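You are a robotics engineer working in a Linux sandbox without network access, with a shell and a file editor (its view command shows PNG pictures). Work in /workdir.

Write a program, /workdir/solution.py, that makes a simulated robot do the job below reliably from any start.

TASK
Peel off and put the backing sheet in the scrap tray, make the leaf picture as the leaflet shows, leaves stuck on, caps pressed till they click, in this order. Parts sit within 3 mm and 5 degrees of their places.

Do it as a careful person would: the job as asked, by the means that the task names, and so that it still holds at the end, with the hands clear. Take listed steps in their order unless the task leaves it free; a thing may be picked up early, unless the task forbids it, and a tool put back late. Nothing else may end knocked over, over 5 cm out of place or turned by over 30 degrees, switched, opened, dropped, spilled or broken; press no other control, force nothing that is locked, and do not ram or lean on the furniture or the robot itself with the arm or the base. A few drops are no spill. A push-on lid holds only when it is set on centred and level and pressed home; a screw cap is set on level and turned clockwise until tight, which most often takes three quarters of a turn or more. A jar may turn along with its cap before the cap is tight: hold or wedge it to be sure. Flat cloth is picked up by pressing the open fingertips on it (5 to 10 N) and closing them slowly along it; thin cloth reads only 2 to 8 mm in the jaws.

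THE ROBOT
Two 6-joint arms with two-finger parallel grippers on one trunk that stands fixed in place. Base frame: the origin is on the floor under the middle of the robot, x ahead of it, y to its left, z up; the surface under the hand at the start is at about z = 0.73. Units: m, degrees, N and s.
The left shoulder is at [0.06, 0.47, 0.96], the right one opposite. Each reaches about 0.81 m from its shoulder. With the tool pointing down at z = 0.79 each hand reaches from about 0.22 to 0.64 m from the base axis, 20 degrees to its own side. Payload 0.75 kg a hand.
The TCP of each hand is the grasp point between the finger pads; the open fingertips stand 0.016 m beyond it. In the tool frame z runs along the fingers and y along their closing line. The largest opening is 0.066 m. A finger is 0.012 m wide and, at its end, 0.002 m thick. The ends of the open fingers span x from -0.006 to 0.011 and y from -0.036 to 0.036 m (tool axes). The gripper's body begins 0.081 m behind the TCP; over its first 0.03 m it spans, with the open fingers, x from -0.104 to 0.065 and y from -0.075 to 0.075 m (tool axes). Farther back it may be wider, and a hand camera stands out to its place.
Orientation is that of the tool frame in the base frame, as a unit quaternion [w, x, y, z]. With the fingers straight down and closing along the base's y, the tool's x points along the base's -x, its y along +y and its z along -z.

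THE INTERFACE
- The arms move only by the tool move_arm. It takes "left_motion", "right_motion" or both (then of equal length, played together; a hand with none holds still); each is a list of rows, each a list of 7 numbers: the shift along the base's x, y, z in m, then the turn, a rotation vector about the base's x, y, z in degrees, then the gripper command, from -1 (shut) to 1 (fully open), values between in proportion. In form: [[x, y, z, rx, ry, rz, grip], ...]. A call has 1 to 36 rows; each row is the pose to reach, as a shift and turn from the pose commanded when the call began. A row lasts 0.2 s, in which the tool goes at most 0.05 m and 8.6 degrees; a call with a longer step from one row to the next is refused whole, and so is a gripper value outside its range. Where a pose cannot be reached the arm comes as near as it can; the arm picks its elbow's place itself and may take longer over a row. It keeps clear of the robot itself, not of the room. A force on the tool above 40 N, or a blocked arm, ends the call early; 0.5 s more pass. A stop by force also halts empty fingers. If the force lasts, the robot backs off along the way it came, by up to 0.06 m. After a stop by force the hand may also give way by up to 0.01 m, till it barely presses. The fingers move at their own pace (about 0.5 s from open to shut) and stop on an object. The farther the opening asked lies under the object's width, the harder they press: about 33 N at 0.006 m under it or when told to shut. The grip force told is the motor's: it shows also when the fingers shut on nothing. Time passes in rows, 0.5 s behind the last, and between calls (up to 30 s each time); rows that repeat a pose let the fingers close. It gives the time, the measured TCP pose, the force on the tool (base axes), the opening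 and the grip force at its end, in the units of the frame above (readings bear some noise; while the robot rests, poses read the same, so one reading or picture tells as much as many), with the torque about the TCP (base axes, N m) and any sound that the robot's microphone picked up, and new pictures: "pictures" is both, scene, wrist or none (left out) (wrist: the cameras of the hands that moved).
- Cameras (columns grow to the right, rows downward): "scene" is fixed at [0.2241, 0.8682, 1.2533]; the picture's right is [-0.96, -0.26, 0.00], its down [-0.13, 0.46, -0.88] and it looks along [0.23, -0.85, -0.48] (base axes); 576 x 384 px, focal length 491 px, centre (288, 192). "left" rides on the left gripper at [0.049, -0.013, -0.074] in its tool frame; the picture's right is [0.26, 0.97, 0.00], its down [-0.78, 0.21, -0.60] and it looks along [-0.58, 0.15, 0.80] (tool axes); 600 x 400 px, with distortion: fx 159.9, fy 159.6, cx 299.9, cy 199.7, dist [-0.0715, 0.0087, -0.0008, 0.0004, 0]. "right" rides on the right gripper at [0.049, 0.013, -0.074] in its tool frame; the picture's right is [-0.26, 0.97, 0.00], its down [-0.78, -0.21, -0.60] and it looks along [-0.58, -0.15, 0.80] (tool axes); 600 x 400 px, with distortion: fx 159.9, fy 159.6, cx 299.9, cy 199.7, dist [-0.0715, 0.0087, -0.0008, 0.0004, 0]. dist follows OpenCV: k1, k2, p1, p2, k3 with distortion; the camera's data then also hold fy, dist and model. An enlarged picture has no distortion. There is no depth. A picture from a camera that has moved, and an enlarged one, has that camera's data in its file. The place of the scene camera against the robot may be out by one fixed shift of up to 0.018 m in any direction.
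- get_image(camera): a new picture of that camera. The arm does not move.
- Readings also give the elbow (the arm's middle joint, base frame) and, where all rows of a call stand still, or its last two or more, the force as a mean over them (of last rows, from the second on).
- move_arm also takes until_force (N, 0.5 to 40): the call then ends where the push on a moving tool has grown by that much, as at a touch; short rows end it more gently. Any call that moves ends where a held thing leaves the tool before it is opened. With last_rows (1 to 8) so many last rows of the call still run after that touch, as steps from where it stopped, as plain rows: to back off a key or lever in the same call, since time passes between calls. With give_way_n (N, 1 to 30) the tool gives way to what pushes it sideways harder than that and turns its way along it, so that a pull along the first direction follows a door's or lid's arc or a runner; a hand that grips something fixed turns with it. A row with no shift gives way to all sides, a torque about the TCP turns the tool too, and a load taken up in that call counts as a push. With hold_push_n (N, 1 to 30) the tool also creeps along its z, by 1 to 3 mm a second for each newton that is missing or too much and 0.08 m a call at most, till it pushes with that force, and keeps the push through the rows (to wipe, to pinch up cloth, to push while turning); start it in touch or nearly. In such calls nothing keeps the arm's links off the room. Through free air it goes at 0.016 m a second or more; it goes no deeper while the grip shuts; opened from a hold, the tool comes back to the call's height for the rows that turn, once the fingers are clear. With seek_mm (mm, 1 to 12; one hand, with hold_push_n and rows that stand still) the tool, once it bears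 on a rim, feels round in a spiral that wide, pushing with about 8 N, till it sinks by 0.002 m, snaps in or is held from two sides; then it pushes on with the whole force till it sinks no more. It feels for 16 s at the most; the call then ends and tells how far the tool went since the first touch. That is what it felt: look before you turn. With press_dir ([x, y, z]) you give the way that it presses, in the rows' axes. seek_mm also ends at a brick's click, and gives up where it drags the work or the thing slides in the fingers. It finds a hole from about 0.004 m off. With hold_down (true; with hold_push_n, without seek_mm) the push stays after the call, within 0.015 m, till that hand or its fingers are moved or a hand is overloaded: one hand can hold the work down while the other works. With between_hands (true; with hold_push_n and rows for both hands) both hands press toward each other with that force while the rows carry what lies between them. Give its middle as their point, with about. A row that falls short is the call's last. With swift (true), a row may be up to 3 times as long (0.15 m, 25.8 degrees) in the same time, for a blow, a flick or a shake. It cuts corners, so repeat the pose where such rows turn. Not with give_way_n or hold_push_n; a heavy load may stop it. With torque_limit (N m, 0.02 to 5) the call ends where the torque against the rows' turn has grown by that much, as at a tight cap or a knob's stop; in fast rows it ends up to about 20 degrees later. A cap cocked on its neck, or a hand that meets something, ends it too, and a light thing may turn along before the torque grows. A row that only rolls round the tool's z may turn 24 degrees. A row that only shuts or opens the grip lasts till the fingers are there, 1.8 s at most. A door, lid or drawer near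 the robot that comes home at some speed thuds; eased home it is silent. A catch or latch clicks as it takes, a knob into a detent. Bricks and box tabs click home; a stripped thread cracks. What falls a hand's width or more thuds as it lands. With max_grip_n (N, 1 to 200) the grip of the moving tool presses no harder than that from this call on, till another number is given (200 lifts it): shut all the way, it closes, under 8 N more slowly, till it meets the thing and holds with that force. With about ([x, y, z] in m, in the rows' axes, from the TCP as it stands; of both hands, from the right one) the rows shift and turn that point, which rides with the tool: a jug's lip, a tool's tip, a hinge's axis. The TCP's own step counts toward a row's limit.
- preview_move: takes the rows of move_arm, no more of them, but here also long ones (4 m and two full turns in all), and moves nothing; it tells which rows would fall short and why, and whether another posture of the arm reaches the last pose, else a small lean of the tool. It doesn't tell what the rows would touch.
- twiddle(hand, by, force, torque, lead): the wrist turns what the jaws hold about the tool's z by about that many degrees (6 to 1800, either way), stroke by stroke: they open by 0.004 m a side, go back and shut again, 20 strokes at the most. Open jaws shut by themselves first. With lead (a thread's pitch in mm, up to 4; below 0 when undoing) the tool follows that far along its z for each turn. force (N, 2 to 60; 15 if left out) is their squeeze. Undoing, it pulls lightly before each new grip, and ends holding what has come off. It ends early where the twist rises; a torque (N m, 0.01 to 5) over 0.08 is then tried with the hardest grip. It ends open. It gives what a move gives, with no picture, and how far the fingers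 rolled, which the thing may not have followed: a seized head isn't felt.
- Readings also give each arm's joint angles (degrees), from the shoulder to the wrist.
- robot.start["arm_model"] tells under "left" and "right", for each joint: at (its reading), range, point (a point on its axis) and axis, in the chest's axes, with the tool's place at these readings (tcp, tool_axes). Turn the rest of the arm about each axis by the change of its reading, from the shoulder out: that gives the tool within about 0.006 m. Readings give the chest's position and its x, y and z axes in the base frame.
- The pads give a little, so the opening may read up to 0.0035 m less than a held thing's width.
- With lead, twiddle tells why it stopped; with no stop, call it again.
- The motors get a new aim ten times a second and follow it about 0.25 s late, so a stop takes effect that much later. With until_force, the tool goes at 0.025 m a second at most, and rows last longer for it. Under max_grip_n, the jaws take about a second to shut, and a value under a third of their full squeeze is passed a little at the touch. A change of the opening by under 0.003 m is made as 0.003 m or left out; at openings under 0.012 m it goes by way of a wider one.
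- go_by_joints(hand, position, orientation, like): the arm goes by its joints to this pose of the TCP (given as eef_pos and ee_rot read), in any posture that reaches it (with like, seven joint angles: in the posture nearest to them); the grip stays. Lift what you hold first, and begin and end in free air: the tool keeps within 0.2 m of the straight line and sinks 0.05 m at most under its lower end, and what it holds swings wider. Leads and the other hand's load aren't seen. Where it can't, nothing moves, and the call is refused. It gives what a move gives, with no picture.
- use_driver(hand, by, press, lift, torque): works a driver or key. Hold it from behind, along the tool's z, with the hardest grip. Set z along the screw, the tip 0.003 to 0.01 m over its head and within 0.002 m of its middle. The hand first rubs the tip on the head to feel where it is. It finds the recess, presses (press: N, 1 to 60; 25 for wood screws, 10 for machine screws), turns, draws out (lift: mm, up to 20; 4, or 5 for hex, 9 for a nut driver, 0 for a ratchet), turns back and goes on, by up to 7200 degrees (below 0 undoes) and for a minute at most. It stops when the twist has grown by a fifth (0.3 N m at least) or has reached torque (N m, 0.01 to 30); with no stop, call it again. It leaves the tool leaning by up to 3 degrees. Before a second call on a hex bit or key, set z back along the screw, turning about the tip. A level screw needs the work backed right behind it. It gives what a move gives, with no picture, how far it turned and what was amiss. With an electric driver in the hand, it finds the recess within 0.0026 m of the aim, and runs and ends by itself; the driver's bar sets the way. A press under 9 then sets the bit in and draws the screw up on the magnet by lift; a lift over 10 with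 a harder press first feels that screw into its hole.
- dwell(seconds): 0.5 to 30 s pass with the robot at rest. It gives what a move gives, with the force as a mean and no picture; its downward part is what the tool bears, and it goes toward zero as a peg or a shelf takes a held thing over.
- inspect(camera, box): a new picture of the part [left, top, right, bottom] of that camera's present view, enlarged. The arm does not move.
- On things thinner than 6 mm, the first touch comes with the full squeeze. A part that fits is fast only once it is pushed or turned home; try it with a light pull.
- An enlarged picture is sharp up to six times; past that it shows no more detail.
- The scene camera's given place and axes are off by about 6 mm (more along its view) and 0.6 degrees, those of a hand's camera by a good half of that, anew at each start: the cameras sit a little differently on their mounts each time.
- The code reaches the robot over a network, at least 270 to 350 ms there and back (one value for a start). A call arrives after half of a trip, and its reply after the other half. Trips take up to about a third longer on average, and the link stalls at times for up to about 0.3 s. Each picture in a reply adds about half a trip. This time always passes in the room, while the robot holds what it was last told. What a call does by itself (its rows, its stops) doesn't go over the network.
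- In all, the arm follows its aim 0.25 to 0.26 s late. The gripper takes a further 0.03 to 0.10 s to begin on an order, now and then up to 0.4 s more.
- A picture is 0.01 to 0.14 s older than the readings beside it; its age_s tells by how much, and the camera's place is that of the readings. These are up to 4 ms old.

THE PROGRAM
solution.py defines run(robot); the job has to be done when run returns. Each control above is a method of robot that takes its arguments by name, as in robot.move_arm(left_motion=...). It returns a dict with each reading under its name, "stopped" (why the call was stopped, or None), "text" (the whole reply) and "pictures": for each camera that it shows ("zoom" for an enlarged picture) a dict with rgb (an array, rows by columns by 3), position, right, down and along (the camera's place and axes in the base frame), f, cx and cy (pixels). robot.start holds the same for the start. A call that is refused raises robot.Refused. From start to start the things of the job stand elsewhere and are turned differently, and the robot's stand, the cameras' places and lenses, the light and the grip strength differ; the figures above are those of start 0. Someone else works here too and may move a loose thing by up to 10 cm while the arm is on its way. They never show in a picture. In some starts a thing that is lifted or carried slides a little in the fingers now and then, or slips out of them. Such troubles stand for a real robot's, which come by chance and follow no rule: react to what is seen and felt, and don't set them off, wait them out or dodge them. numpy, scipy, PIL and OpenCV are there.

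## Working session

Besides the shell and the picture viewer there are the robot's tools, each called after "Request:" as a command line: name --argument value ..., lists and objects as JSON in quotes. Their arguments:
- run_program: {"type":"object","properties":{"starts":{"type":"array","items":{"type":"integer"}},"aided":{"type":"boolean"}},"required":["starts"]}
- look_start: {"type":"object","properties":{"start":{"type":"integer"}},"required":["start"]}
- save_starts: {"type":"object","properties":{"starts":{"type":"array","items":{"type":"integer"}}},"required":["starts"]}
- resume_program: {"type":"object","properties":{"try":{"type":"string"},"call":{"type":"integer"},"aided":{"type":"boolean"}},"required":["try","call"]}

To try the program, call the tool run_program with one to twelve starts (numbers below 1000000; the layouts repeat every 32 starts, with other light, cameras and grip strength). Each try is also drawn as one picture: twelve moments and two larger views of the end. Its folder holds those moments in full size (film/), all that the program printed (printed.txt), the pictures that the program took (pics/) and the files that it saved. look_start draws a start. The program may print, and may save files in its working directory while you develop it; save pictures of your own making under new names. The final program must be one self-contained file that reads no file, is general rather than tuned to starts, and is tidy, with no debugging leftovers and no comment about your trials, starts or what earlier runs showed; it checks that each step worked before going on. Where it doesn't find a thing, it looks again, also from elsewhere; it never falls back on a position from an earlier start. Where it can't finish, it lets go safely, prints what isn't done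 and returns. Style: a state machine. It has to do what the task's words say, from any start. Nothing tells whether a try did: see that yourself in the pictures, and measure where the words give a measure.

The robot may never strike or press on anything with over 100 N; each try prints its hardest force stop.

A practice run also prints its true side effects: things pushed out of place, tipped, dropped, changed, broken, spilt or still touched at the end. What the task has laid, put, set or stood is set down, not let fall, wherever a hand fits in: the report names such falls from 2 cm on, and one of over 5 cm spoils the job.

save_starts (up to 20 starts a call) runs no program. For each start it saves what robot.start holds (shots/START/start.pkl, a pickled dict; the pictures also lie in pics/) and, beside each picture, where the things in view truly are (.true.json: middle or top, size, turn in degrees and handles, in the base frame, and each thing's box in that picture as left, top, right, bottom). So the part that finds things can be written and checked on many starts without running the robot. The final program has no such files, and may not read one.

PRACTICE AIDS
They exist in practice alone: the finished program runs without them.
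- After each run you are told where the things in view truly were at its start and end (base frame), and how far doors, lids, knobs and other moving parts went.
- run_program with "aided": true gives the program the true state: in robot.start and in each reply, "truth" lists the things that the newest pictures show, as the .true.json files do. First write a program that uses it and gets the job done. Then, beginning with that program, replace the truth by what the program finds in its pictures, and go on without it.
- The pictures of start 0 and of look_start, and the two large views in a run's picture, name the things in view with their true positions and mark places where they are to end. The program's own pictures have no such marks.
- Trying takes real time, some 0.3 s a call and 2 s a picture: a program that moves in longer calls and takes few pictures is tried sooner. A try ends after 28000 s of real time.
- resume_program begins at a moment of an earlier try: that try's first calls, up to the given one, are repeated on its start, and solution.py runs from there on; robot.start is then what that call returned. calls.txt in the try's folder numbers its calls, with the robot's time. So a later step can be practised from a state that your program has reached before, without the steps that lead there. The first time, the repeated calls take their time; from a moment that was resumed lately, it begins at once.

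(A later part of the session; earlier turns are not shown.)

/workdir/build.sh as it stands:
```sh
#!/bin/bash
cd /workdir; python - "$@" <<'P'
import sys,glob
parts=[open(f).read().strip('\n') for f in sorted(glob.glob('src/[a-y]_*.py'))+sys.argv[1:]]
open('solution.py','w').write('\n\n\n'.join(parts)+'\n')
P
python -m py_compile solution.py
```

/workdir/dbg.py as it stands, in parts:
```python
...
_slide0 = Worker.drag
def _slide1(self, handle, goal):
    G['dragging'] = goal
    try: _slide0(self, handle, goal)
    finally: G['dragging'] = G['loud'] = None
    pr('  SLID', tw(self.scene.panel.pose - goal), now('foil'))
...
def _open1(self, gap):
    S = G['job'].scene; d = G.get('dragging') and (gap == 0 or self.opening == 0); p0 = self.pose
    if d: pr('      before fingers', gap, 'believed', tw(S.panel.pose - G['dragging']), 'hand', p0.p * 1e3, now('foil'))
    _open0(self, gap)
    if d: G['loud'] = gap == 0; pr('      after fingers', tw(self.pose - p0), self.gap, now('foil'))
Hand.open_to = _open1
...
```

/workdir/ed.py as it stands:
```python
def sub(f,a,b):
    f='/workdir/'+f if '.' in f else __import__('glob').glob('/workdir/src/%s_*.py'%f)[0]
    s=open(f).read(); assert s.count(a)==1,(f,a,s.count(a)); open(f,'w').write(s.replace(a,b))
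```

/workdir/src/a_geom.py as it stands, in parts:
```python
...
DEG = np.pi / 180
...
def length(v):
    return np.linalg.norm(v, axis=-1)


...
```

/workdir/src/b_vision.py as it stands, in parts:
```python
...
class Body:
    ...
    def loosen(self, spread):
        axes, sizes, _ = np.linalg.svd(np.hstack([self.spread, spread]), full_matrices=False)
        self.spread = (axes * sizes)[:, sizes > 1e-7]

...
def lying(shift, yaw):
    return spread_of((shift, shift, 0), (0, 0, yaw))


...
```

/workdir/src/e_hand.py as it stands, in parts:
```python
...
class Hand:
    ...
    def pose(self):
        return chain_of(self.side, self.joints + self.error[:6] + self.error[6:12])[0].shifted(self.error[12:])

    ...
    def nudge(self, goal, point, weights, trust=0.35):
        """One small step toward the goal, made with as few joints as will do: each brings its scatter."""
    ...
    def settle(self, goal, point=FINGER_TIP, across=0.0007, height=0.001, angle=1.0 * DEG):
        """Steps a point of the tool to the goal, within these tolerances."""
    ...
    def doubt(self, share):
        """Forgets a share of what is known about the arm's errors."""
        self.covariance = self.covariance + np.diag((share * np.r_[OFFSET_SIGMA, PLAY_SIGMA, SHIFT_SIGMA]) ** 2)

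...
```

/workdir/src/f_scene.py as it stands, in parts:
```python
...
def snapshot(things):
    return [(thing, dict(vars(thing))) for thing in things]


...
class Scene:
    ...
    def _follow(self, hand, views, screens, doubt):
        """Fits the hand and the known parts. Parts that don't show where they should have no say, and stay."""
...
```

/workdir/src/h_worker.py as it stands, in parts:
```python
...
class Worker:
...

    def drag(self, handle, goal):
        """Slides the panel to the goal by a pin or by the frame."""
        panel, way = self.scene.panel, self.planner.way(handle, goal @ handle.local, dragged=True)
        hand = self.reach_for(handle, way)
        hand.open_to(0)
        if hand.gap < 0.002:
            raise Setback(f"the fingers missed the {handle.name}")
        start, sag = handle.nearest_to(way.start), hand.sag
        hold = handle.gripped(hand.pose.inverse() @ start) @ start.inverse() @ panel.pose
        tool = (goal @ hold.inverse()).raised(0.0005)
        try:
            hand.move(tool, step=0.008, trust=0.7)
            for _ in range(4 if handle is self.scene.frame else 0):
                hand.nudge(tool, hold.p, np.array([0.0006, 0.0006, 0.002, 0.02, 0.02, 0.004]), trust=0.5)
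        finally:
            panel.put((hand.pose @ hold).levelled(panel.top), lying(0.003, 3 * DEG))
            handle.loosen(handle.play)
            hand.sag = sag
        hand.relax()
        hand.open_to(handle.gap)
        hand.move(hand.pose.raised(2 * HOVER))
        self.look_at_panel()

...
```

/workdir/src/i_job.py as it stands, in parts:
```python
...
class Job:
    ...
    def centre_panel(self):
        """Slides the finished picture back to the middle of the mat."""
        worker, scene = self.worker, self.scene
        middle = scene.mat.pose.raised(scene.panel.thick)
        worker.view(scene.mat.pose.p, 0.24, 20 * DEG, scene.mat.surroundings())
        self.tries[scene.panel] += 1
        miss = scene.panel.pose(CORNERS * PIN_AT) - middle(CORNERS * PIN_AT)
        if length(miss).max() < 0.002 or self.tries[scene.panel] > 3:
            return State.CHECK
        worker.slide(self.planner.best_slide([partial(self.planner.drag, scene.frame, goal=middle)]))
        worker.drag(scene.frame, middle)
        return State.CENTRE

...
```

```bash
cd /workdir && python - <<'E'
from ed import sub
sub('f','''        """A fit from what is known; if the mat then matches badly, also one that doubts the hand's pose."""
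        yield lambda: self._follow(hand, views, screens, 0)
        if not hand.located or (self.mat.in_sight > 40 and self.mat.match < 0.4):
            yield lambda: 0.85 * self._follow(hand, views, screens, 0.4) * (self.mat.match > 0.5)
''','''        """A fit from what is known; if the mat or the panel then match badly, also one that doubts it."""
        yield lambda: self._follow(hand, views, screens, 0)
        if not hand.located or (self.mat.in_sight > 40 and self.mat.match < 0.4):
            yield lambda: 0.85 * self._follow(hand, views, screens, 0.4) * (self.mat.match > 0.5)
        elif match_of(self.on_panel, unseen=1) < 0.4:
            yield lambda: 0.85 * self._follow(hand, views, screens, 0.2) * (match_of(self.on_panel) > 0.45)
''')
sub('f','''        hand.doubt(doubt)
        before, sight = [(part, part.local, part.spread) for part in self.known], snapshot([hand, *views])
''','''        hand.doubt(doubt)
        before, sight = [(part, part.local, part.spread) for part in self.known], snapshot([hand, *views])
        self.panel.loosen(doubt * lying(0.01, 3 * DEG))
''')
sub('f','''class Scene:
''','''def match_of(parts, unseen=0.0):
    """The share of their edges in sight that the last fit found; a few edges count for little."""
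    in_sight = sum(part.in_sight for part in parts)
    return (sum(part.support for part in parts) + unseen * max(60 - in_sight, 0)) / max(in_sight, 60)


class Scene:
''')
sub('f','''    def obstacles(self''','''    @property
    def on_panel(self):
        """The panel and all that rides on it."""
        return [part for part in self.known if self.panel in (part, part.base)]

    def obstacles(self''')
sub('f','''        panel, before = self.panel, self.panel.pose
        riders = [part for part in self.known if panel in (part, part.base)]
        if sum(part.support for part in riders) > 0.35 * (sum(part.in_sight for part in riders) - 30):
            return True
''','''        panel, before, riders = self.panel, self.panel.pose, self.on_panel
        if match_of(riders, unseen=0.7) > 0.3:
            return True
''')
sub('f','''            return sum(part.support for part in riders) / max(sum(part.in_sight for part in riders), 60)
''','''            return match_of(riders)
''')
E
echo "RESUME=('040_start28',338)" > res.py; ./build.sh res.py dbg.py; ls runs/040_start28/state*
```

```text
runs/040_start28/state_0041.pkl
runs/040_start28/state_0098.pkl
runs/040_start28/state_0138.pkl
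runs/040_start28/state_0186.pkl
runs/040_start28/state_0227.pkl
runs/040_start28/state_0273.pkl
runs/040_start28/state_0338.pkl
runs/040_start28/state_0376.pkl
runs/040_start28/state_0396.pkl
runs/040_start28/state_0420.pkl
runs/040_start28/state_0461.pkl
runs/040_start28/state_0541.pkl
runs/040_start28/state_0587.pkl
runs/040_start28/state_0664.pkl
runs/040_start28/state_0706.pkl
runs/040_start28/state_0740.pkl
runs/040_start28/state_0771.pkl
runs/040_start28/state_0807.pkl
```

Request:
resume_program --try "040_start28" --call 338 --aided true

```text
start 28: the program ran to its end; ended at 950 s after 347 calls; force stops 0; side effects: none; picture: runs/041_start28/film.png
truly, at the start (base frame, m): backing sheet middle [0.46, -0.028, 0.761], turned -90.0 degrees; scrap tray top [0.46, -0.273, 0.743], turned -90.0 degrees; inked leaf middle [0.29, 0.017, 0.75], turned -102.0 degrees; inked leaf middle [0.29, 0.107, 0.75], turned -75.0 degrees; inked leaf middle [0.29, -0.163, 0.75], turned -82.0 degrees; inked leaf middle [0.29, -0.073, 0.75], turned -110.0 degrees; window frame middle [0.46, 0.222, 0.743], turned -88.0 degrees; corner cap middle [0.275, 0.188, 0.745], turned -144.0 degrees; corner cap middle [0.229, 0.309, 0.745], turned -47.0 degrees; corner cap middle [0.248, -0.301, 0.745], turned -91.0 degrees; corner cap middle [0.206, -0.113, 0.736], turned -60.0 degrees; picture work board middle [0.4, -0.028, 0.738], turned -90.0 degrees; foil panel middle [0.46, -0.028, 0.751], turned -90.0 degrees; scrap tray middle [0.46, -0.273, 0.749], turned -90.0 degrees; leaf pane middle [0.396, 0.458, 0.739], turned 0.0 degrees
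truly, at the end (base frame, m): backing sheet middle [0.459, -0.277, 0.758], turned -90.0 degrees; scrap tray top [0.46, -0.273, 0.743], turned -90.0 degrees; inked leaf middle [0.502, 0.01, 0.749], turned -65.0 degrees; inked leaf middle [0.502, -0.071, 0.749], turned -114.0 degrees; inked leaf middle [0.42, 0.011, 0.749], turned -50.0 degrees; inked leaf middle [0.419, -0.07, 0.749], turned -125.0 degrees; window frame middle [0.461, -0.031, 0.75], turned -90.0 degrees; corner cap middle [0.377, 0.053, 0.76], turned -158.0 degrees; corner cap middle [0.543, 0.053, 0.76], turned 29.0 degrees; corner cap middle [0.377, -0.113, 0.76], turned -94.0 degrees; corner cap middle [0.543, -0.113, 0.76], turned -126.0 degrees; leaf pane middle [0.396, 0.458, 0.739], turned 0.0 degrees; leaf pane middle [0.394, 0.542, 0.739], turned -94.0 degrees; scrap tray middle [0.46, -0.273, 0.749], turned -90.0 degrees; leaf pane middle [0.502, 0.446, 0.739], turned 144.0 degrees; leaf pane middle [0.495, 0.524, 0.739], turned 38.0 degrees
The leaf picture is finished.
```

```bash
cd /workdir && head -30 runs/041_start28/out.txt | grep -v nudge | cut -c1-190; sed -n '/CENTRE_PANEL/,$p' runs/041_start28/out.txt | cut -c1-190
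```

```text
resumed 476.5 477.0
PRESS_CAP c338 tNone 
  REACH_FOR c338 tNone cap right cost 0.17 tilt -30>42 head -10>-40 to [-138.  -99.    8.] y172 l108
      look 1 r [ 0.4  0.4 -0.4  0.1 -0.3  0. ] cap0.42/62 
    find cap 0.67/39 [-254.  -85.   -4.] y-177 l180 0.3s
      look 3 r [ 0.5 -0.1 -0.9 -0.1 -0.4  0.1] cap0.43/75 
      look 5 r [ 0.3  0.1 -0.7  0.   0.   0.1] scr0.00/30 cap0.46/78 
    picked gap 0.014 [ 0.  -0.  -0.1  0.1 -0.1 -0.2]
      look 7 r [-1.1  3.8  1.3  1.  -0.3 -0.2] pur0.07/57 cap0.95/20 H[ 0.2 -0.  -0.4 -0.   2.1 -0. ]
      look 9 r [-1.4 -0.9  1.  -0.   0.1 -0.2] mat0.92/35 pur0.05/51 cap0.94/20 H[ 0.2 -0.  -0.5 -0.   2.3  0. ]
      look 11 r [-1.3  0.4  2.3  0.4  0.2 -0.3] mat0.88/68 gre0.09/40 pur0.10/65 fra0.48/28 
    find cap 0.72/53 [-139. -102.    6.] y-38 l90 0.8s
PRESS_CAP c372 t526.2 
  REACH_FOR c372 t526.2 cap right cost 0.09 tilt -30>42 head -41>-40 to [-138.  -99.    7.] y-37 l18
      look 13 r [ 1.  -5.  -3.5 -0.8  0.4  0. ] bac0.42/33 ora0.62/40 pur0.69/79 fra0.80/59 cap0.67/71 
    find cap 0.74/50 [-139. -102.    6.] y-38 l90 0.3s
      look 15 r [-0.4 -0.6 -1.6 -0.   0.1  0.2] bac0.50/29 pur0.68/70 fra0.69/39 cap0.59/75 
      look 17 r [-0.5 -0.4 -0.7 -0.1  0.1 -0. ] bac0.54/26 pur0.63/75 cap0.57/80 
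    picked gap 0.0138 [ 0.5 -0.  -0.7  0.3  0.3  0.2]
      look 19 r [-0.7  0.1  0.6  0.5 -0.3 -0.8] pur0.07/53 fra0.52/29 cap0.92/20 H[-0.1  0.  -0.1 -0.  -2.7 -0. ]
      look 21 r [-0.7 -0.   0.1  0.1  0.1  0. ] pur0.10/55 fra0.51/29 cap0.85/18 H[-0.1  0.  -0.1 -0.  -2.6 -0. ]
      look 23 r [-0.5 -0.6 -1.2 -0.2  0.2  0.1] mat0.38/34 scr0.54/26 pur0.12/68 fra0.70/34 
    find cap 0.78/53 [-141.  -98.    5.] y3 l0 1.1s
PRESS_CAP c409 t576.8 
  REACH_FOR c409 t576.8 cap left cost 0.01 tilt 0>0 head -40>-54 to [-120.  121.   20.] y-51 l0
      look 25 l [-0.1  0.5  0.2  0.1 -0.  -0.3] cap0.72/76 red0.38/28 
    find cap 0.84/52 [-185.  216.    5.] y3 l0 0.3s
      look 27 l [-0.  -0.3 -0.2 -0.  -0.   0. ] red0.23/27 cap0.66/80 
      look 29 l [-0.5  0.9  0.1  0.4  0.1 -0.1] cap0.67/85 
    picked gap 0.0137 [ 0.5  0.  -0.3  0.   0.3  0.1]
CENTRE_PANEL c645 t884.9 
      look 87 r [ 0.3 -0.2  0.3 -0.1  0.4 -0.2] mat0.92/197 scr0.85/177 bac0.57/159 red0.56/144 gre0.62/160 ora0.53/110 pur0.54/160 fra0.79/111 
  REACH_FOR c651 t898.8 frame right cost 0.17 tilt 18>18 head 87>87 to [-0. -0. 14.] y90 l0
      look 89 r [-0.1 -0.4 -0.3 -0.2 -0.3 -0. ] mat0.87/55 gre0.62/195 pur0.55/187 fra0.85/142 cap0.75/46 
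      look 91 r [ 0.4  0.1 -0.3  0.1 -0.2  0.1] mat0.86/31 red0.47/31 gre0.58/195 pur0.57/179 fra0.80/87 cap0.69/32 
      look 93 r [-0.   0.2 -0.1 -0.1 -0.1 -0.1] red0.39/30 gre0.58/154 pur0.49/168 fra0.78/86 cap0.52/33 
      before fingers 0 believed [-35.7  37.7   0.    0.    0.   -0.8] hand [425.9 -18.5 764.3] foil[423.   8. 751.]/-1/0
      after fingers [-0.  -0.3  0.2 -0.1  0.1  0.1] 0.0111 foil[422.   8. 751.]/-1/0
        nudge miss [-1.2  3.9 -0.   0.3 -0.3 -0.1] want [-12.   0.   0.   0.   0.  -9.] got [-14.   1.  -3.  -3.   7. -10.] sag [ -0.  -5.  -5. -15. -11.  10.] F [-10.7, -9.0, -0.2]
        nudge miss [-4.1  4.7 -0.2  0.3  0.1  0.2] want [ 5.  0.  0.  0. -6.  4.] got [-1.  0. -1. -3. -4.  3.] sag [  2.  -5.  -4. -14. -12.  11.] F [-2.7, -3.1, 0.6]
        nudge miss [-1.6  1.9 -0.2  0.3 -0.   0.1] want [5. 0. 0. 6. 0. 0.] got [ 4.  1. -1.  0.  1.  3.] sag [  3.  -5.  -4. -11. -12.   9.] F [0.4, -1.1, -0.4]
        nudge miss [-1.7  1.1 -0.5  0.1  0.   0.2] want [3. 0. 0. 3. 0. 0.] got [ 0. -0.  1.  2. -3. -1.] sag [  4.  -5.  -4. -12. -11.  10.] F [-1.4, -1.5, -2.1]
      before fingers 0.022 believed [ 1.7 -1.1  0.   0.   0.  -0.2] hand [463.1 -58.3 764.7] foil[460. -30. 751.]/0/0
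      after fingers [-0.8 -1.3  0.3 -0.4  0.1 -0.2] 0.022 foil[460. -30. 751.]/0/0
      look 94 r [ 0.7 -0.4 -0.1  0.1 -0.2  0. ] mat0.94/52 red0.64/32 gre0.68/87 ora0.59/30 pur0.58/87 fra0.90/86 
  SLID [ 0.2 -1.9  0.   0.   0.   0.1] foil[460. -30. 751.]/0/0
CENTRE_PANEL c680 t936.6 
      look 96 r [-0.8  0.1 -0.4 -0.   0.4  0.1] mat0.92/203 scr0.86/172 bac0.60/157 red0.65/129 gre0.62/139 ora0.60/183 pur0.56/166 fra0.92/177 cap0.53/26 
CHECK c684 t944.5 
    placed red leaf 0.46 [ 0.8 -1.1  0.4]
    placed green leaf 0.23 [0.6 0.2 1. ]
    placed orange leaf 0.07 [ 0.1 -0.1  0.1]
    placed purple leaf 0.17 [0.1 0.5 0.2]
    placed frame 0.24 [ 0.5 -0.6 -0.1]
!! The leaf picture is finished.
END t 949.6 calls 685 real 268 cpu 29
```

```bash
cd /workdir && python - <<'E'
from ed import sub
sub('h','''    def drag(self, handle, goal):''','''    def drag(self, handle, goal, exactly=False):''')
sub('h','''            for _ in range(4 if handle is self.scene.frame else 0):
                hand.nudge(tool, hold.p, np.array([0.0006, 0.0006, 0.002, 0.02, 0.02, 0.004]), trust=0.5)
''','''            if exactly:
                hand.settle(tool, hold.p, 0.001, 0.002, 0.7 * DEG)
''')
sub('i','''        if length(miss).max() < 0.002 or self.tries[scene.panel] > 3:''','''        if length(miss).max() < 0.001 + 0.0003 * self.tries[scene.panel] or self.tries[scene.panel] > 4:''')
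sub('i','worker.drag(scene.frame, middle)','worker.drag(scene.frame, middle, exactly=True)')
sub('dbg.py','def _slide1(self, handle, goal):','def _slide1(self, handle, goal, **k):')
sub('dbg.py','try: _slide0(self, handle, goal)','try: _slide0(self, handle, goal, **k)')
sub('dbg.py',"G['loud'] = gap == 0; ","")
E
./build.sh dbg.py
```

```text
(no output)
```

Request:
run_program --starts '[4,29,47,32,34,40,41,45,53,54,56,58]'

```text
start 4: the program ran to its end; ended at 1319 s after 884 calls; force stops 0; side effects: none; picture: runs/042_start4/film.png
truly, at the start (base frame, m): backing sheet middle [0.51, 0.072, 0.761], turned -90.0 degrees; scrap tray top [0.51, -0.173, 0.743], turned -90.0 degrees; inked leaf middle [0.34, 0.117, 0.75], turned -102.0 degrees; inked leaf middle [0.34, 0.207, 0.75], turned -75.0 degrees; inked leaf middle [0.34, -0.063, 0.75], turned -82.0 degrees; inked leaf middle [0.34, 0.027, 0.75], turned -110.0 degrees; window frame middle [0.51, 0.322, 0.743], turned -88.0 degrees; corner cap middle [0.368, 0.451, 0.736], turned 170.0 degrees; corner cap middle [0.261, 0.036, 0.736], turned -138.0 degrees; corner cap middle [0.29, -0.169, 0.745], turned -153.0 degrees; corner cap middle [0.263, -0.034, 0.737], turned 96.0 degrees; picture work board middle [0.45, 0.072, 0.738], turned -90.0 degrees; scrap tray middle [0.51, -0.173, 0.749], turned -90.0 degrees; foil panel middle [0.51, 0.072, 0.751], turned -90.0 degrees
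truly, at the end (base frame, m): backing sheet middle [0.507, -0.174, 0.758], turned -90.0 degrees; scrap tray top [0.51, -0.173, 0.743], turned -90.0 degrees; inked leaf middle [0.55, 0.113, 0.749], turned -65.0 degrees; inked leaf middle [0.55, 0.032, 0.749], turned -115.0 degrees; inked leaf middle [0.469, 0.113, 0.749], turned -51.0 degrees; inked leaf middle [0.468, 0.032, 0.749], turned -124.0 degrees; window frame middle [0.51, 0.073, 0.75], turned -90.0 degrees; corner cap middle [0.592, -0.011, 0.76], turned -19.0 degrees; corner cap middle [0.427, 0.156, 0.76], turned -141.0 degrees; corner cap middle [0.593, 0.155, 0.76], turned -105.0 degrees; corner cap middle [0.426, -0.01, 0.76], turned -36.0 degrees; leaf pane middle [0.446, 0.558, 0.739], turned 0.0 degrees; leaf pane middle [0.443, 0.642, 0.739], turned -94.0 degrees; leaf pane middle [0.551, 0.547, 0.739], turned 144.0 degrees; scrap tray middle [0.51, -0.173, 0.749], turned -90.0 degrees; leaf pane middle [0.545, 0.624, 0.739], turned 38.0 degrees
Setback: the frame isn't where it was
Setback: the cap isn't where it was
Setback: the cap isn't where it was
The leaf picture is finished.

start 29: the program ran to its end; ended at 971 s after 704 calls; force stops 0; side effects: none; picture: runs/042_start29/film.png
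truly, at the start (base frame, m): backing sheet middle [0.46, -0.028, 0.761], turned -90.0 degrees; scrap tray top [0.46, -0.273, 0.743], turned -90.0 degrees; inked leaf middle [0.29, 0.017, 0.75], turned -102.0 degrees; inked leaf middle [0.29, 0.107, 0.75], turned -75.0 degrees; inked leaf middle [0.29, -0.163, 0.75], turned -82.0 degrees; inked leaf middle [0.29, -0.073, 0.75], turned -110.0 degrees; window frame middle [0.46, 0.222, 0.743], turned -88.0 degrees; corner cap middle [0.216, 0.108, 0.739], turned 63.0 degrees; corner cap middle [0.258, 0.312, 0.745], turned -150.0 degrees; corner cap middle [0.217, -0.178, 0.736], turned -45.0 degrees; corner cap middle [0.317, -0.305, 0.745], turned 83.0 degrees; scrap tray middle [0.46, -0.273, 0.749], turned -90.0 degrees; picture work board middle [0.4, -0.028, 0.738], turned -90.0 degrees; foil panel middle [0.46, -0.028, 0.751], turned -90.0 degrees; leaf picture leaflet middle [0.747, -0.068, 0.863], turned -80.0 degrees; leaf pane middle [0.396, 0.458, 0.739], turned 0.0 degrees
truly, at the end (base frame, m): backing sheet middle [0.459, -0.275, 0.758], turned -90.0 degrees; scrap tray top [0.46, -0.273, 0.743], turned -90.0 degrees; inked leaf middle [0.502, 0.013, 0.749], turned -65.0 degrees; inked leaf middle [0.501, -0.069, 0.749], turned -115.0 degrees; inked leaf middle [0.42, 0.014, 0.749], turned -50.0 degrees; inked leaf middle [0.42, -0.068, 0.749], turned -125.0 degrees; window frame middle [0.461, -0.027, 0.75], turned -90.0 degrees; corner cap middle [0.544, 0.055, 0.76], turned 41.0 degrees; corner cap middle [0.378, 0.056, 0.76], turned -150.0 degrees; corner cap middle [0.544, -0.111, 0.76], turned -44.0 degrees; corner cap middle [0.378, -0.11, 0.76], turned 103.0 degrees; leaf pane middle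 [0.396, 0.458, 0.739], turned 0.0 degrees; scrap tray middle [0.46, -0.273, 0.749], turned -90.0 degrees
The leaf picture is finished.

start 47: the program ran to its end; ended at 1107 s after 779 calls; force stops 0; side effects: none; picture: runs/042_start47/film.png
truly, at the start (base frame, m): backing sheet middle [0.61, 0.122, 0.761], turned -90.0 degrees; scrap tray top [0.61, -0.123, 0.743], turned -90.0 degrees; inked leaf middle [0.44, 0.167, 0.75], turned -102.0 degrees; inked leaf middle [0.44, 0.257, 0.75], turned -75.0 degrees; inked leaf middle [0.44, -0.013, 0.75], turned -82.0 degrees; inked leaf middle [0.44, 0.077, 0.75], turned -110.0 degrees; window frame middle [0.61, 0.372, 0.743], turned -88.0 degrees; corner cap middle [0.363, 0.181, 0.736], turned -44.0 degrees; corner cap middle [0.366, 0.145, 0.736], turned -150.0 degrees; corner cap middle [0.377, -0.023, 0.745], turned 126.0 degrees; corner cap middle [0.456, -0.182, 0.745], turned 11.0 degrees; scrap tray middle [0.61, -0.123, 0.749], turned -90.0 degrees; picture work board middle [0.55, 0.122, 0.738], turned -90.0 degrees; foil panel middle [0.61, 0.122, 0.751], turned -90.0 degrees
truly, at the end (base frame, m): backing sheet middle [0.605, -0.125, 0.758], turned -90.0 degrees; scrap tray top [0.61, -0.123, 0.743], turned -90.0 degrees; inked leaf middle [0.65, 0.164, 0.749], turned -66.0 degrees; inked leaf middle [0.65, 0.082, 0.749], turned -116.0 degrees; inked leaf middle [0.568, 0.164, 0.749], turned -51.0 degrees; inked leaf middle [0.568, 0.083, 0.749], turned -125.0 degrees; window frame middle [0.61, 0.124, 0.75], turned -90.0 degrees; corner cap middle [0.526, 0.04, 0.76], turned -90.0 degrees; corner cap middle [0.527, 0.206, 0.76], turned -174.0 degrees; corner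 cap middle [0.693, 0.206, 0.76], turned 139.0 degrees; corner cap middle [0.692, 0.04, 0.76], turned 37.0 degrees; leaf pane middle [0.651, 0.597, 0.739], turned 144.0 degrees
The leaf picture is finished.

start 32: the program ran to its end; ended at 1025 s after 726 calls; force stops 0; side effects: none; picture: runs/042_start32/film.png
truly, at the start (base frame, m): backing sheet middle [0.56, 0.072, 0.761], turned -90.0 degrees; scrap tray top [0.56, -0.173, 0.743], turned -90.0 degrees; inked leaf middle [0.39, 0.117, 0.75], turned -102.0 degrees; inked leaf middle [0.39, 0.207, 0.75], turned -75.0 degrees; inked leaf middle [0.39, -0.063, 0.75], turned -82.0 degrees; inked leaf middle [0.39, 0.027, 0.75], turned -110.0 degrees; window frame middle [0.56, 0.322, 0.743], turned -88.0 degrees; corner cap middle [0.423, 0.286, 0.745], turned -113.0 degrees; corner cap middle [0.312, 0.375, 0.736], turned 9.0 degrees; corner cap middle [0.39, -0.188, 0.745], turned -23.0 degrees; corner cap middle [0.334, -0.277, 0.745], turned 160.0 degrees; scrap tray middle [0.56, -0.173, 0.749], turned -90.0 degrees; picture work board middle [0.5, 0.072, 0.738], turned -90.0 degrees; foil panel middle [0.56, 0.072, 0.751], turned -90.0 degrees
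truly, at the end (base frame, m): backing sheet middle [0.559, -0.174, 0.758], turned -90.0 degrees; scrap tray top [0.56, -0.173, 0.743], turned -90.0 degrees; inked leaf middle [0.6, 0.112, 0.749], turned -66.0 degrees; inked leaf middle [0.599, 0.031, 0.749], turned -116.0 degrees; inked leaf middle [0.518, 0.114, 0.749], turned -51.0 degrees; inked leaf middle [0.518, 0.032, 0.749], turned -125.0 degrees; window frame middle [0.56, 0.072, 0.75], turned -90.0 degrees; corner cap middle [0.642, -0.012, 0.76], turned 176.0 degrees; corner cap middle [0.476, 0.155, 0.76], turned -13.0 degrees; corner cap middle [0.476, -0.011, 0.76], turned 43.0 degrees; corner cap middle [0.642, 0.154, 0.76], turned -149.0 degrees; leaf pane middle [0.496, 0.558, 0.739], turned 0.0 degrees; leaf pane middle [0.493, 0.642, 0.739], turned -94.0 degrees; leaf pane middle [0.601, 0.547, 0.739], turned 144.0 degrees; scrap tray middle [0.56, -0.173, 0.749], turned -90.0 degrees
Setback: the left hand doesn't get where it should
The leaf picture is finished.

start 34: the program ran to its end; ended at 1395 s after 933 calls; force stops 0; side effects: none; picture: runs/042_start34/film.png
truly, at the start (base frame, m): backing sheet middle [0.56, 0.072, 0.761], turned -90.0 degrees; scrap tray top [0.56, -0.173, 0.743], turned -90.0 degrees; inked leaf middle [0.39, 0.117, 0.75], turned -102.0 degrees; inked leaf middle [0.39, 0.207, 0.75], turned -75.0 degrees; inked leaf middle [0.39, -0.063, 0.75], turned -82.0 degrees; inked leaf middle [0.39, 0.027, 0.75], turned -110.0 degrees; window frame middle [0.56, 0.322, 0.743], turned -88.0 degrees; corner cap middle [0.363, 0.292, 0.745], turned -104.0 degrees; corner cap middle [0.373, 0.41, 0.745], turned 92.0 degrees; corner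 cap middle [0.377, -0.257, 0.745], turned 76.0 degrees; corner cap middle [0.473, -0.299, 0.736], turned -132.0 degrees; scrap tray middle [0.56, -0.173, 0.749], turned -90.0 degrees; picture work board middle [0.5, 0.072, 0.738], turned -90.0 degrees; foil panel middle [0.56, 0.072, 0.751], turned -90.0 degrees
truly, at the end (base frame, m): backing sheet middle [0.559, -0.177, 0.758], turned -90.0 degrees; scrap tray top [0.56, -0.173, 0.743], turned -90.0 degrees; inked leaf middle [0.539, 0.27, 0.749], turned -65.0 degrees; inked leaf middle [0.54, 0.189, 0.749], turned -115.0 degrees; inked leaf middle [0.458, 0.269, 0.749], turned -51.0 degrees; inked leaf middle [0.458, 0.188, 0.749], turned -125.0 degrees; window frame middle [0.499, 0.229, 0.75], turned -90.0 degrees; corner cap middle [0.583, 0.312, 0.759], turned -165.0 degrees; corner cap middle [0.417, 0.312, 0.759], turned 63.0 degrees; corner cap middle [0.417, 0.146, 0.761], turned 165.0 degrees; corner cap middle [0.473, -0.299, 0.736], turned -132.0 degrees; leaf pane middle [0.496, 0.558, 0.739], turned 0.0 degrees; foil panel middle [0.5, 0.228, 0.75], turned -90.0 degrees; leaf pane middle [0.493, 0.642, 0.739], turned -94.0 degrees; leaf pane middle [0.601, 0.547, 0.739], turned 144.0 degrees; leaf pane middle [0.595, 0.625, 0.739], turned 38.0 degrees
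Setback: the cap isn't where it was
Setback: the cap isn't under the fingers
Setback: the cap isn't where it was
Setback: the cap isn't where it was
Setback: the cap isn't where it was
Setback: the cap isn't where it was
Setback: the cap isn't where it was
Setback: the cap isn't under the fingers
Setback: the cap isn't where it was
Setback: no hand can take the cap where it should go
Setback: no hand can take the cap where it should go
Setback: no hand can take the cap where it should go
Not done: cap.

start 40: the program ran to its end; ended at 1024 s after 723 calls; force stops 0; side effects: none; picture: runs/042_start40/film.png
truly, at the start (base frame, m): backing sheet middle [0.56, -0.028, 0.761], turned -90.0 degrees; scrap tray top [0.56, -0.273, 0.743], turned -90.0 degrees; inked leaf middle [0.39, 0.017, 0.75], turned -102.0 degrees; inked leaf middle [0.39, 0.107, 0.75], turned -75.0 degrees; inked leaf middle [0.39, -0.163, 0.75], turned -82.0 degrees; inked leaf middle [0.39, -0.073, 0.75], turned -110.0 degrees; window frame middle [0.56, 0.222, 0.743], turned -88.0 degrees; corner cap middle [0.381, 0.303, 0.745], turned -126.0 degrees; corner cap middle [0.437, 0.324, 0.745], turned -47.0 degrees; corner cap middle [0.406, -0.378, 0.745], turned 117.0 degrees; corner cap middle [0.33, 0.006, 0.745], turned -22.0 degrees; picture work board middle [0.5, -0.028, 0.738], turned -90.0 degrees; foil panel middle [0.56, -0.028, 0.751], turned -90.0 degrees; scrap tray middle [0.56, -0.273, 0.749], turned -90.0 degrees
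truly, at the end (base frame, m): backing sheet middle [0.558, -0.273, 0.758], turned -90.0 degrees; scrap tray top [0.56, -0.273, 0.743], turned -90.0 degrees; inked leaf middle [0.601, 0.013, 0.749], turned -65.0 degrees; inked leaf middle [0.601, -0.068, 0.749], turned -115.0 degrees; inked leaf middle [0.519, 0.013, 0.749], turned -50.0 degrees; inked leaf middle [0.518, -0.067, 0.749], turned -125.0 degrees; window frame middle [0.56, -0.028, 0.75], turned -90.0 degrees; corner cap middle [0.477, 0.056, 0.76], turned -148.0 degrees; corner cap middle [0.643, 0.056, 0.76], turned -132.0 degrees; corner cap middle [0.643, -0.11, 0.76], turned 64.0 degrees; corner cap middle [0.477, -0.11, 0.76], turned -34.0 degrees; leaf pane middle [0.496, 0.458, 0.739], turned 0.0 degrees; leaf pane middle [0.494, 0.542, 0.739], turned -94.0 degrees; scrap tray middle [0.56, -0.273, 0.749], turned -90.0 degrees; leaf pane middle [0.602, 0.446, 0.739], turned 144.0 degrees; leaf pane middle [0.595, 0.524, 0.739], turned 38.0 degrees
The leaf picture is finished.

start 41: the program ran to its end; ended at 1111 s after 768 calls; force stops 0; side effects: none; picture: runs/042_start41/film.png
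truly, at the start (base frame, m): backing sheet middle [0.56, -0.028, 0.761], turned -90.0 degrees; scrap tray top [0.56, -0.273, 0.743], turned -90.0 degrees; inked leaf middle [0.39, 0.017, 0.75], turned -102.0 degrees; inked leaf middle [0.39, 0.107, 0.75], turned -75.0 degrees; inked leaf middle [0.39, -0.163, 0.75], turned -82.0 degrees; inked leaf middle [0.39, -0.073, 0.75], turned -110.0 degrees; window frame middle [0.56, 0.222, 0.743], turned -88.0 degrees; corner cap middle [0.358, 0.221, 0.745], turned -122.0 degrees; corner cap middle [0.311, 0.138, 0.736], turned 102.0 degrees; corner cap middle [0.385, -0.369, 0.745], turned 124.0 degrees; corner cap middle [0.342, -0.308, 0.745], turned 18.0 degrees; picture work board middle [0.5, -0.028, 0.738], turned -90.0 degrees; scrap tray middle [0.56, -0.273, 0.749], turned -90.0 degrees; foil panel middle [0.56, -0.028, 0.751], turned -90.0 degrees
truly, at the end (base frame, m): backing sheet middle [0.558, -0.275, 0.758], turned -90.0 degrees; scrap tray top [0.56, -0.273, 0.743], turned -90.0 degrees; inked leaf middle [0.599, 0.013, 0.749], turned -65.0 degrees; inked leaf middle [0.601, -0.068, 0.749], turned -114.0 degrees; inked leaf middle [0.517, 0.013, 0.749], turned -49.0 degrees; inked leaf middle [0.52, -0.068, 0.749], turned -125.0 degrees; window frame middle [0.56, -0.028, 0.75], turned -90.0 degrees; corner cap middle [0.642, 0.056, 0.76], turned 159.0 degrees; corner cap middle [0.476, 0.055, 0.76], turned 64.0 degrees; corner cap middle [0.642, -0.11, 0.76], turned -125.0 degrees; corner cap middle [0.476, -0.111, 0.76], turned -12.0 degrees; leaf pane middle [0.494, 0.542, 0.739], turned -94.0 degrees; leaf pane middle [0.602, 0.446, 0.739], turned 144.0 degrees; scrap tray middle [0.56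, -0.273, 0.749], turned -90.0 degrees; leaf pane middle [0.595, 0.524, 0.739], turned 38.0 degrees
Setback: the frame isn't where it was
Setback: the right hand doesn't get where it should
The leaf picture is finished.

start 45: the program ran to its end; ended at 1883 s after 1367 calls; force stops 0; side effects: none; picture: runs/042_start45/film.png
truly, at the start (base frame, m): backing sheet middle [0.56, -0.028, 0.761], turned -90.0 degrees; scrap tray top [0.56, -0.273, 0.743], turned -90.0 degrees; inked leaf middle [0.39, 0.017, 0.75], turned -102.0 degrees; inked leaf middle [0.39, 0.107, 0.75], turned -75.0 degrees; inked leaf middle [0.39, -0.163, 0.75], turned -82.0 degrees; inked leaf middle [0.39, -0.073, 0.75], turned -110.0 degrees; window frame middle [0.56, 0.222, 0.743], turned -88.0 degrees; corner cap middle [0.315, 0.179, 0.736], turned -173.0 degrees; corner cap middle [0.388, 0.278, 0.745], turned 101.0 degrees; corner cap middle [0.431, -0.362, 0.745], turned -77.0 degrees; corner cap middle [0.335, -0.308, 0.745], turned 135.0 degrees; picture work board middle [0.5, -0.028, 0.738], turned -90.0 degrees; foil panel middle [0.56, -0.028, 0.751], turned -90.0 degrees; scrap tray middle [0.56, -0.273, 0.749], turned -90.0 degrees
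truly, at the end (base frame, m): backing sheet middle [0.559, -0.274, 0.758], turned -90.0 degrees; scrap tray top [0.56, -0.273, 0.743], turned -90.0 degrees; inked leaf middle [0.601, 0.012, 0.749], turned -66.0 degrees; inked leaf middle [0.601, -0.069, 0.749], turned -114.0 degrees; inked leaf middle [0.518, 0.01, 0.749], turned -50.0 degrees; inked leaf middle [0.52, -0.07, 0.749], turned -124.0 degrees; window frame middle [0.56, -0.029, 0.75], turned -90.0 degrees; corner cap middle [0.477, 0.054, 0.76], turned 149.0 degrees; corner cap middle [0.643, 0.054, 0.76], turned 13.0 degrees; corner cap middle [0.644, -0.112, 0.76], turned 32.0 degrees; corner cap middle [0.478, -0.112, 0.76], turned 151.0 degrees; scrap tray middle [0.56, -0.273, 0.749], turned -90.0 degrees
Setback: the green leaf lies off its place
Setback: the frame doesn't go over the pin
Setback: the frame doesn't go over the pin
Setback: the left hand doesn't get where it should
The leaf picture is finished.

start 53: the program ran to its end; ended at 1052 s after 718 calls; force stops 0; side effects: none; picture: runs/042_start53/film.png
truly, at the start (base frame, m): backing sheet middle [0.56, 0.022, 0.761], turned -90.0 degrees; scrap tray top [0.56, -0.223, 0.743], turned -90.0 degrees; inked leaf middle [0.39, 0.067, 0.75], turned -102.0 degrees; inked leaf middle [0.39, 0.157, 0.75], turned -75.0 degrees; inked leaf middle [0.39, -0.113, 0.75], turned -82.0 degrees; inked leaf middle [0.39, -0.023, 0.75], turned -110.0 degrees; window frame middle [0.56, 0.272, 0.743], turned -88.0 degrees; corner cap middle [0.406, 0.348, 0.745], turned 160.0 degrees; corner cap middle [0.332, 0.202, 0.745], turned -78.0 degrees; corner cap middle [0.343, -0.211, 0.745], turned 159.0 degrees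; corner cap middle [0.436, -0.246, 0.745], turned -94.0 degrees; picture work board middle [0.5, 0.022, 0.738], turned -90.0 degrees; foil panel middle [0.56, 0.022, 0.751], turned -90.0 degrees; scrap tray middle [0.56, -0.223, 0.749], turned -90.0 degrees
truly, at the end (base frame, m): backing sheet middle [0.557, -0.226, 0.758], turned -89.0 degrees; scrap tray top [0.56, -0.223, 0.743], turned -90.0 degrees; inked leaf middle [0.6, 0.063, 0.749], turned -65.0 degrees; inked leaf middle [0.602, -0.019, 0.749], turned -115.0 degrees; inked leaf middle [0.519, 0.063, 0.749], turned -50.0 degrees; inked leaf middle [0.519, -0.018, 0.749], turned -125.0 degrees; window frame middle [0.56, 0.022, 0.75], turned -90.0 degrees; corner cap middle [0.477, 0.105, 0.76], turned 123.0 degrees; corner cap middle [0.643, 0.106, 0.76], turned -157.0 degrees; corner cap middle [0.643, -0.06, 0.76], turned -128.0 degrees; corner cap middle [0.477, -0.061, 0.76], turned -74.0 degrees; leaf pane middle [0.496, 0.508, 0.739], turned 0.0 degrees; leaf pane middle [0.493, 0.592, 0.739], turned -94.0 degrees; leaf pane middle [0.601, 0.497, 0.739], turned 144.0 degrees; leaf pane middle [0.595, 0.575, 0.739], turned 38.0 degrees; scrap tray middle [0.56, -0.223, 0.749], turned -90.0 degrees
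The leaf picture is finished.

start 54: the program ran to its end; ended at 1072 s after 738 calls; force stops 0; side effects: none; picture: runs/042_start54/film.png
truly, at the start (base frame, m): backing sheet middle [0.51, 0.122, 0.761], turned -90.0 degrees; scrap tray top [0.51, -0.123, 0.743], turned -90.0 degrees; inked leaf middle [0.34, 0.167, 0.75], turned -102.0 degrees; inked leaf middle [0.34, 0.257, 0.75], turned -75.0 degrees; inked leaf middle [0.34, -0.013, 0.75], turned -82.0 degrees; inked leaf middle [0.34, 0.077, 0.75], turned -110.0 degrees; window frame middle [0.51, 0.372, 0.743], turned -88.0 degrees; corner cap middle [0.296, 0.396, 0.745], turned -67.0 degrees; corner cap middle [0.262, 0.379, 0.736], turned 6.0 degrees; corner cap middle [0.384, -0.134, 0.745], turned -118.0 degrees; corner cap middle [0.365, -0.219, 0.745], turned 19.0 degrees; picture work board middle [0.45, 0.122, 0.738], turned -90.0 degrees; foil panel middle [0.51, 0.122, 0.751], turned -90.0 degrees; scrap tray middle [0.51, -0.123, 0.749], turned -90.0 degrees
truly, at the end (base frame, m): backing sheet middle [0.507, -0.126, 0.758], turned -90.0 degrees; scrap tray top [0.511, -0.124, 0.743], turned -90.0 degrees; inked leaf middle [0.551, 0.162, 0.749], turned -65.0 degrees; inked leaf middle [0.55, 0.082, 0.749], turned -115.0 degrees; inked leaf middle [0.468, 0.163, 0.749], turned -51.0 degrees; inked leaf middle [0.467, 0.082, 0.749], turned -125.0 degrees; window frame middle [0.509, 0.122, 0.75], turned -90.0 degrees; corner cap middle [0.592, 0.206, 0.76], turned -171.0 degrees; corner cap middle [0.426, 0.205, 0.76], turned -18.0 degrees; corner cap middle [0.427, 0.039, 0.76], turned -103.0 degrees; corner cap middle [0.593, 0.04, 0.76], turned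 130.0 degrees; leaf pane middle [0.446, 0.608, 0.739], turned 0.0 degrees; leaf pane middle [0.444, 0.692, 0.739], turned -94.0 degrees; leaf pane middle [0.552, 0.596, 0.739], turned 144.0 degrees; picture work board middle [0.45, 0.122, 0.738], turned -90.0 degrees
Setback: the cap isn't where it was
Setback: the panel doesn't show where it was
The leaf picture is finished.

start 56: the program ran to its end; ended at 1051 s after 739 calls; force stops 0; side effects: none; picture: runs/042_start56/film.png
truly, at the start (base frame, m): backing sheet middle [0.51, -0.078, 0.761], turned -90.0 degrees; scrap tray top [0.51, -0.323, 0.743], turned -90.0 degrees; inked leaf middle [0.34, -0.033, 0.75], turned -102.0 degrees; inked leaf middle [0.34, 0.057, 0.75], turned -75.0 degrees; inked leaf middle [0.34, -0.213, 0.75], turned -82.0 degrees; inked leaf middle [0.34, -0.123, 0.75], turned -110.0 degrees; window frame middle [0.51, 0.172, 0.743], turned -88.0 degrees; corner cap middle [0.262, 0.019, 0.736], turned 79.0 degrees; corner cap middle [0.33, 0.163, 0.745], turned -56.0 degrees; corner cap middle [0.381, -0.278, 0.745], turned -22.0 degrees; corner cap middle [0.296, -0.403, 0.745], turned 19.0 degrees; picture work board middle [0.45, -0.078, 0.738], turned -90.0 degrees; foil panel middle [0.51, -0.078, 0.751], turned -90.0 degrees; scrap tray middle [0.51, -0.323, 0.749], turned -90.0 degrees
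truly, at the end (base frame, m): backing sheet middle [0.509, -0.324, 0.758], turned -90.0 degrees; scrap tray top [0.51, -0.323, 0.743], turned -90.0 degrees; inked leaf middle [0.55, -0.039, 0.749], turned -65.0 degrees; inked leaf middle [0.551, -0.121, 0.749], turned -115.0 degrees; inked leaf middle [0.469, -0.038, 0.749], turned -50.0 degrees; inked leaf middle [0.469, -0.121, 0.749], turned -125.0 degrees; window frame middle [0.509, -0.079, 0.75], turned -90.0 degrees; corner cap middle [0.427, 0.004, 0.76], turned 110.0 degrees; corner cap middle [0.593, 0.003, 0.76], turned -157.0 degrees; corner cap middle [0.427, -0.162, 0.76], turned -3.0 degrees; corner cap middle [0.593, -0.163, 0.76], turned 129.0 degrees; scrap tray middle [0.51, -0.323, 0.749], turned -90.0 degrees
The leaf picture is finished.

start 58: the program ran to its end; ended at 1018 s after 703 calls; force stops 1, the hardest at 40 N; side effects: none; picture: runs/042_start58/film.png
truly, at the start (base frame, m): backing sheet middle [0.51, 0.072, 0.761], turned -90.0 degrees; scrap tray top [0.51, -0.173, 0.743], turned -90.0 degrees; inked leaf middle [0.34, 0.117, 0.75], turned -102.0 degrees; inked leaf middle [0.34, 0.207, 0.75], turned -75.0 degrees; inked leaf middle [0.34, -0.063, 0.75], turned -82.0 degrees; inked leaf middle [0.34, 0.027, 0.75], turned -110.0 degrees; window frame middle [0.51, 0.322, 0.743], turned -88.0 degrees; corner cap middle [0.318, 0.443, 0.736], turned 139.0 degrees; corner cap middle [0.3, 0.286, 0.745], turned -114.0 degrees; corner cap middle [0.385, -0.223, 0.745], turned 114.0 degrees; corner cap middle [0.279, -0.208, 0.745], turned 124.0 degrees; picture work board middle [0.45, 0.072, 0.738], turned -90.0 degrees; scrap tray middle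 [0.51, -0.173, 0.749], turned -90.0 degrees; foil panel middle [0.51, 0.072, 0.751], turned -90.0 degrees
truly, at the end (base frame, m): backing sheet middle [0.509, -0.176, 0.758], turned -90.0 degrees; scrap tray top [0.51, -0.173, 0.743], turned -90.0 degrees; inked leaf middle [0.551, 0.112, 0.749], turned -65.0 degrees; inked leaf middle [0.55, 0.031, 0.749], turned -115.0 degrees; inked leaf middle [0.468, 0.112, 0.749], turned -50.0 degrees; inked leaf middle [0.469, 0.031, 0.749], turned -125.0 degrees; window frame middle [0.51, 0.072, 0.75], turned -90.0 degrees; corner cap middle [0.592, 0.155, 0.76], turned -159.0 degrees; corner cap middle [0.426, 0.154, 0.76], turned -120.0 degrees; corner cap middle [0.427, -0.012, 0.76], turned 166.0 degrees; corner cap middle [0.593, -0.011, 0.76], turned 176.0 degrees; leaf pane middle [0.446, 0.558, 0.739], turned 0.0 degrees; leaf pane middle [0.444, 0.642, 0.739], turned -94.0 degrees; leaf pane middle [0.552, 0.546, 0.739], turned 144.0 degrees; leaf pane middle [0.545, 0.624, 0.739], turned 38.0 degrees; scrap tray middle [0.51, -0.173, 0.749], turned -90.0 degrees
Setback: the right arm was stopped: stopped in row 1 (right hand): the force on the tool passed its limit at 40 N (the readings are from after the stop); the commanded pose is now the measured one
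Setback: no hand can take the cap where it should go
Setback: no hand can take the cap where it should go
Setback: no hand can take the cap where it should go
Setback: no hand can take the cap where it should go
The leaf picture is finished.
```

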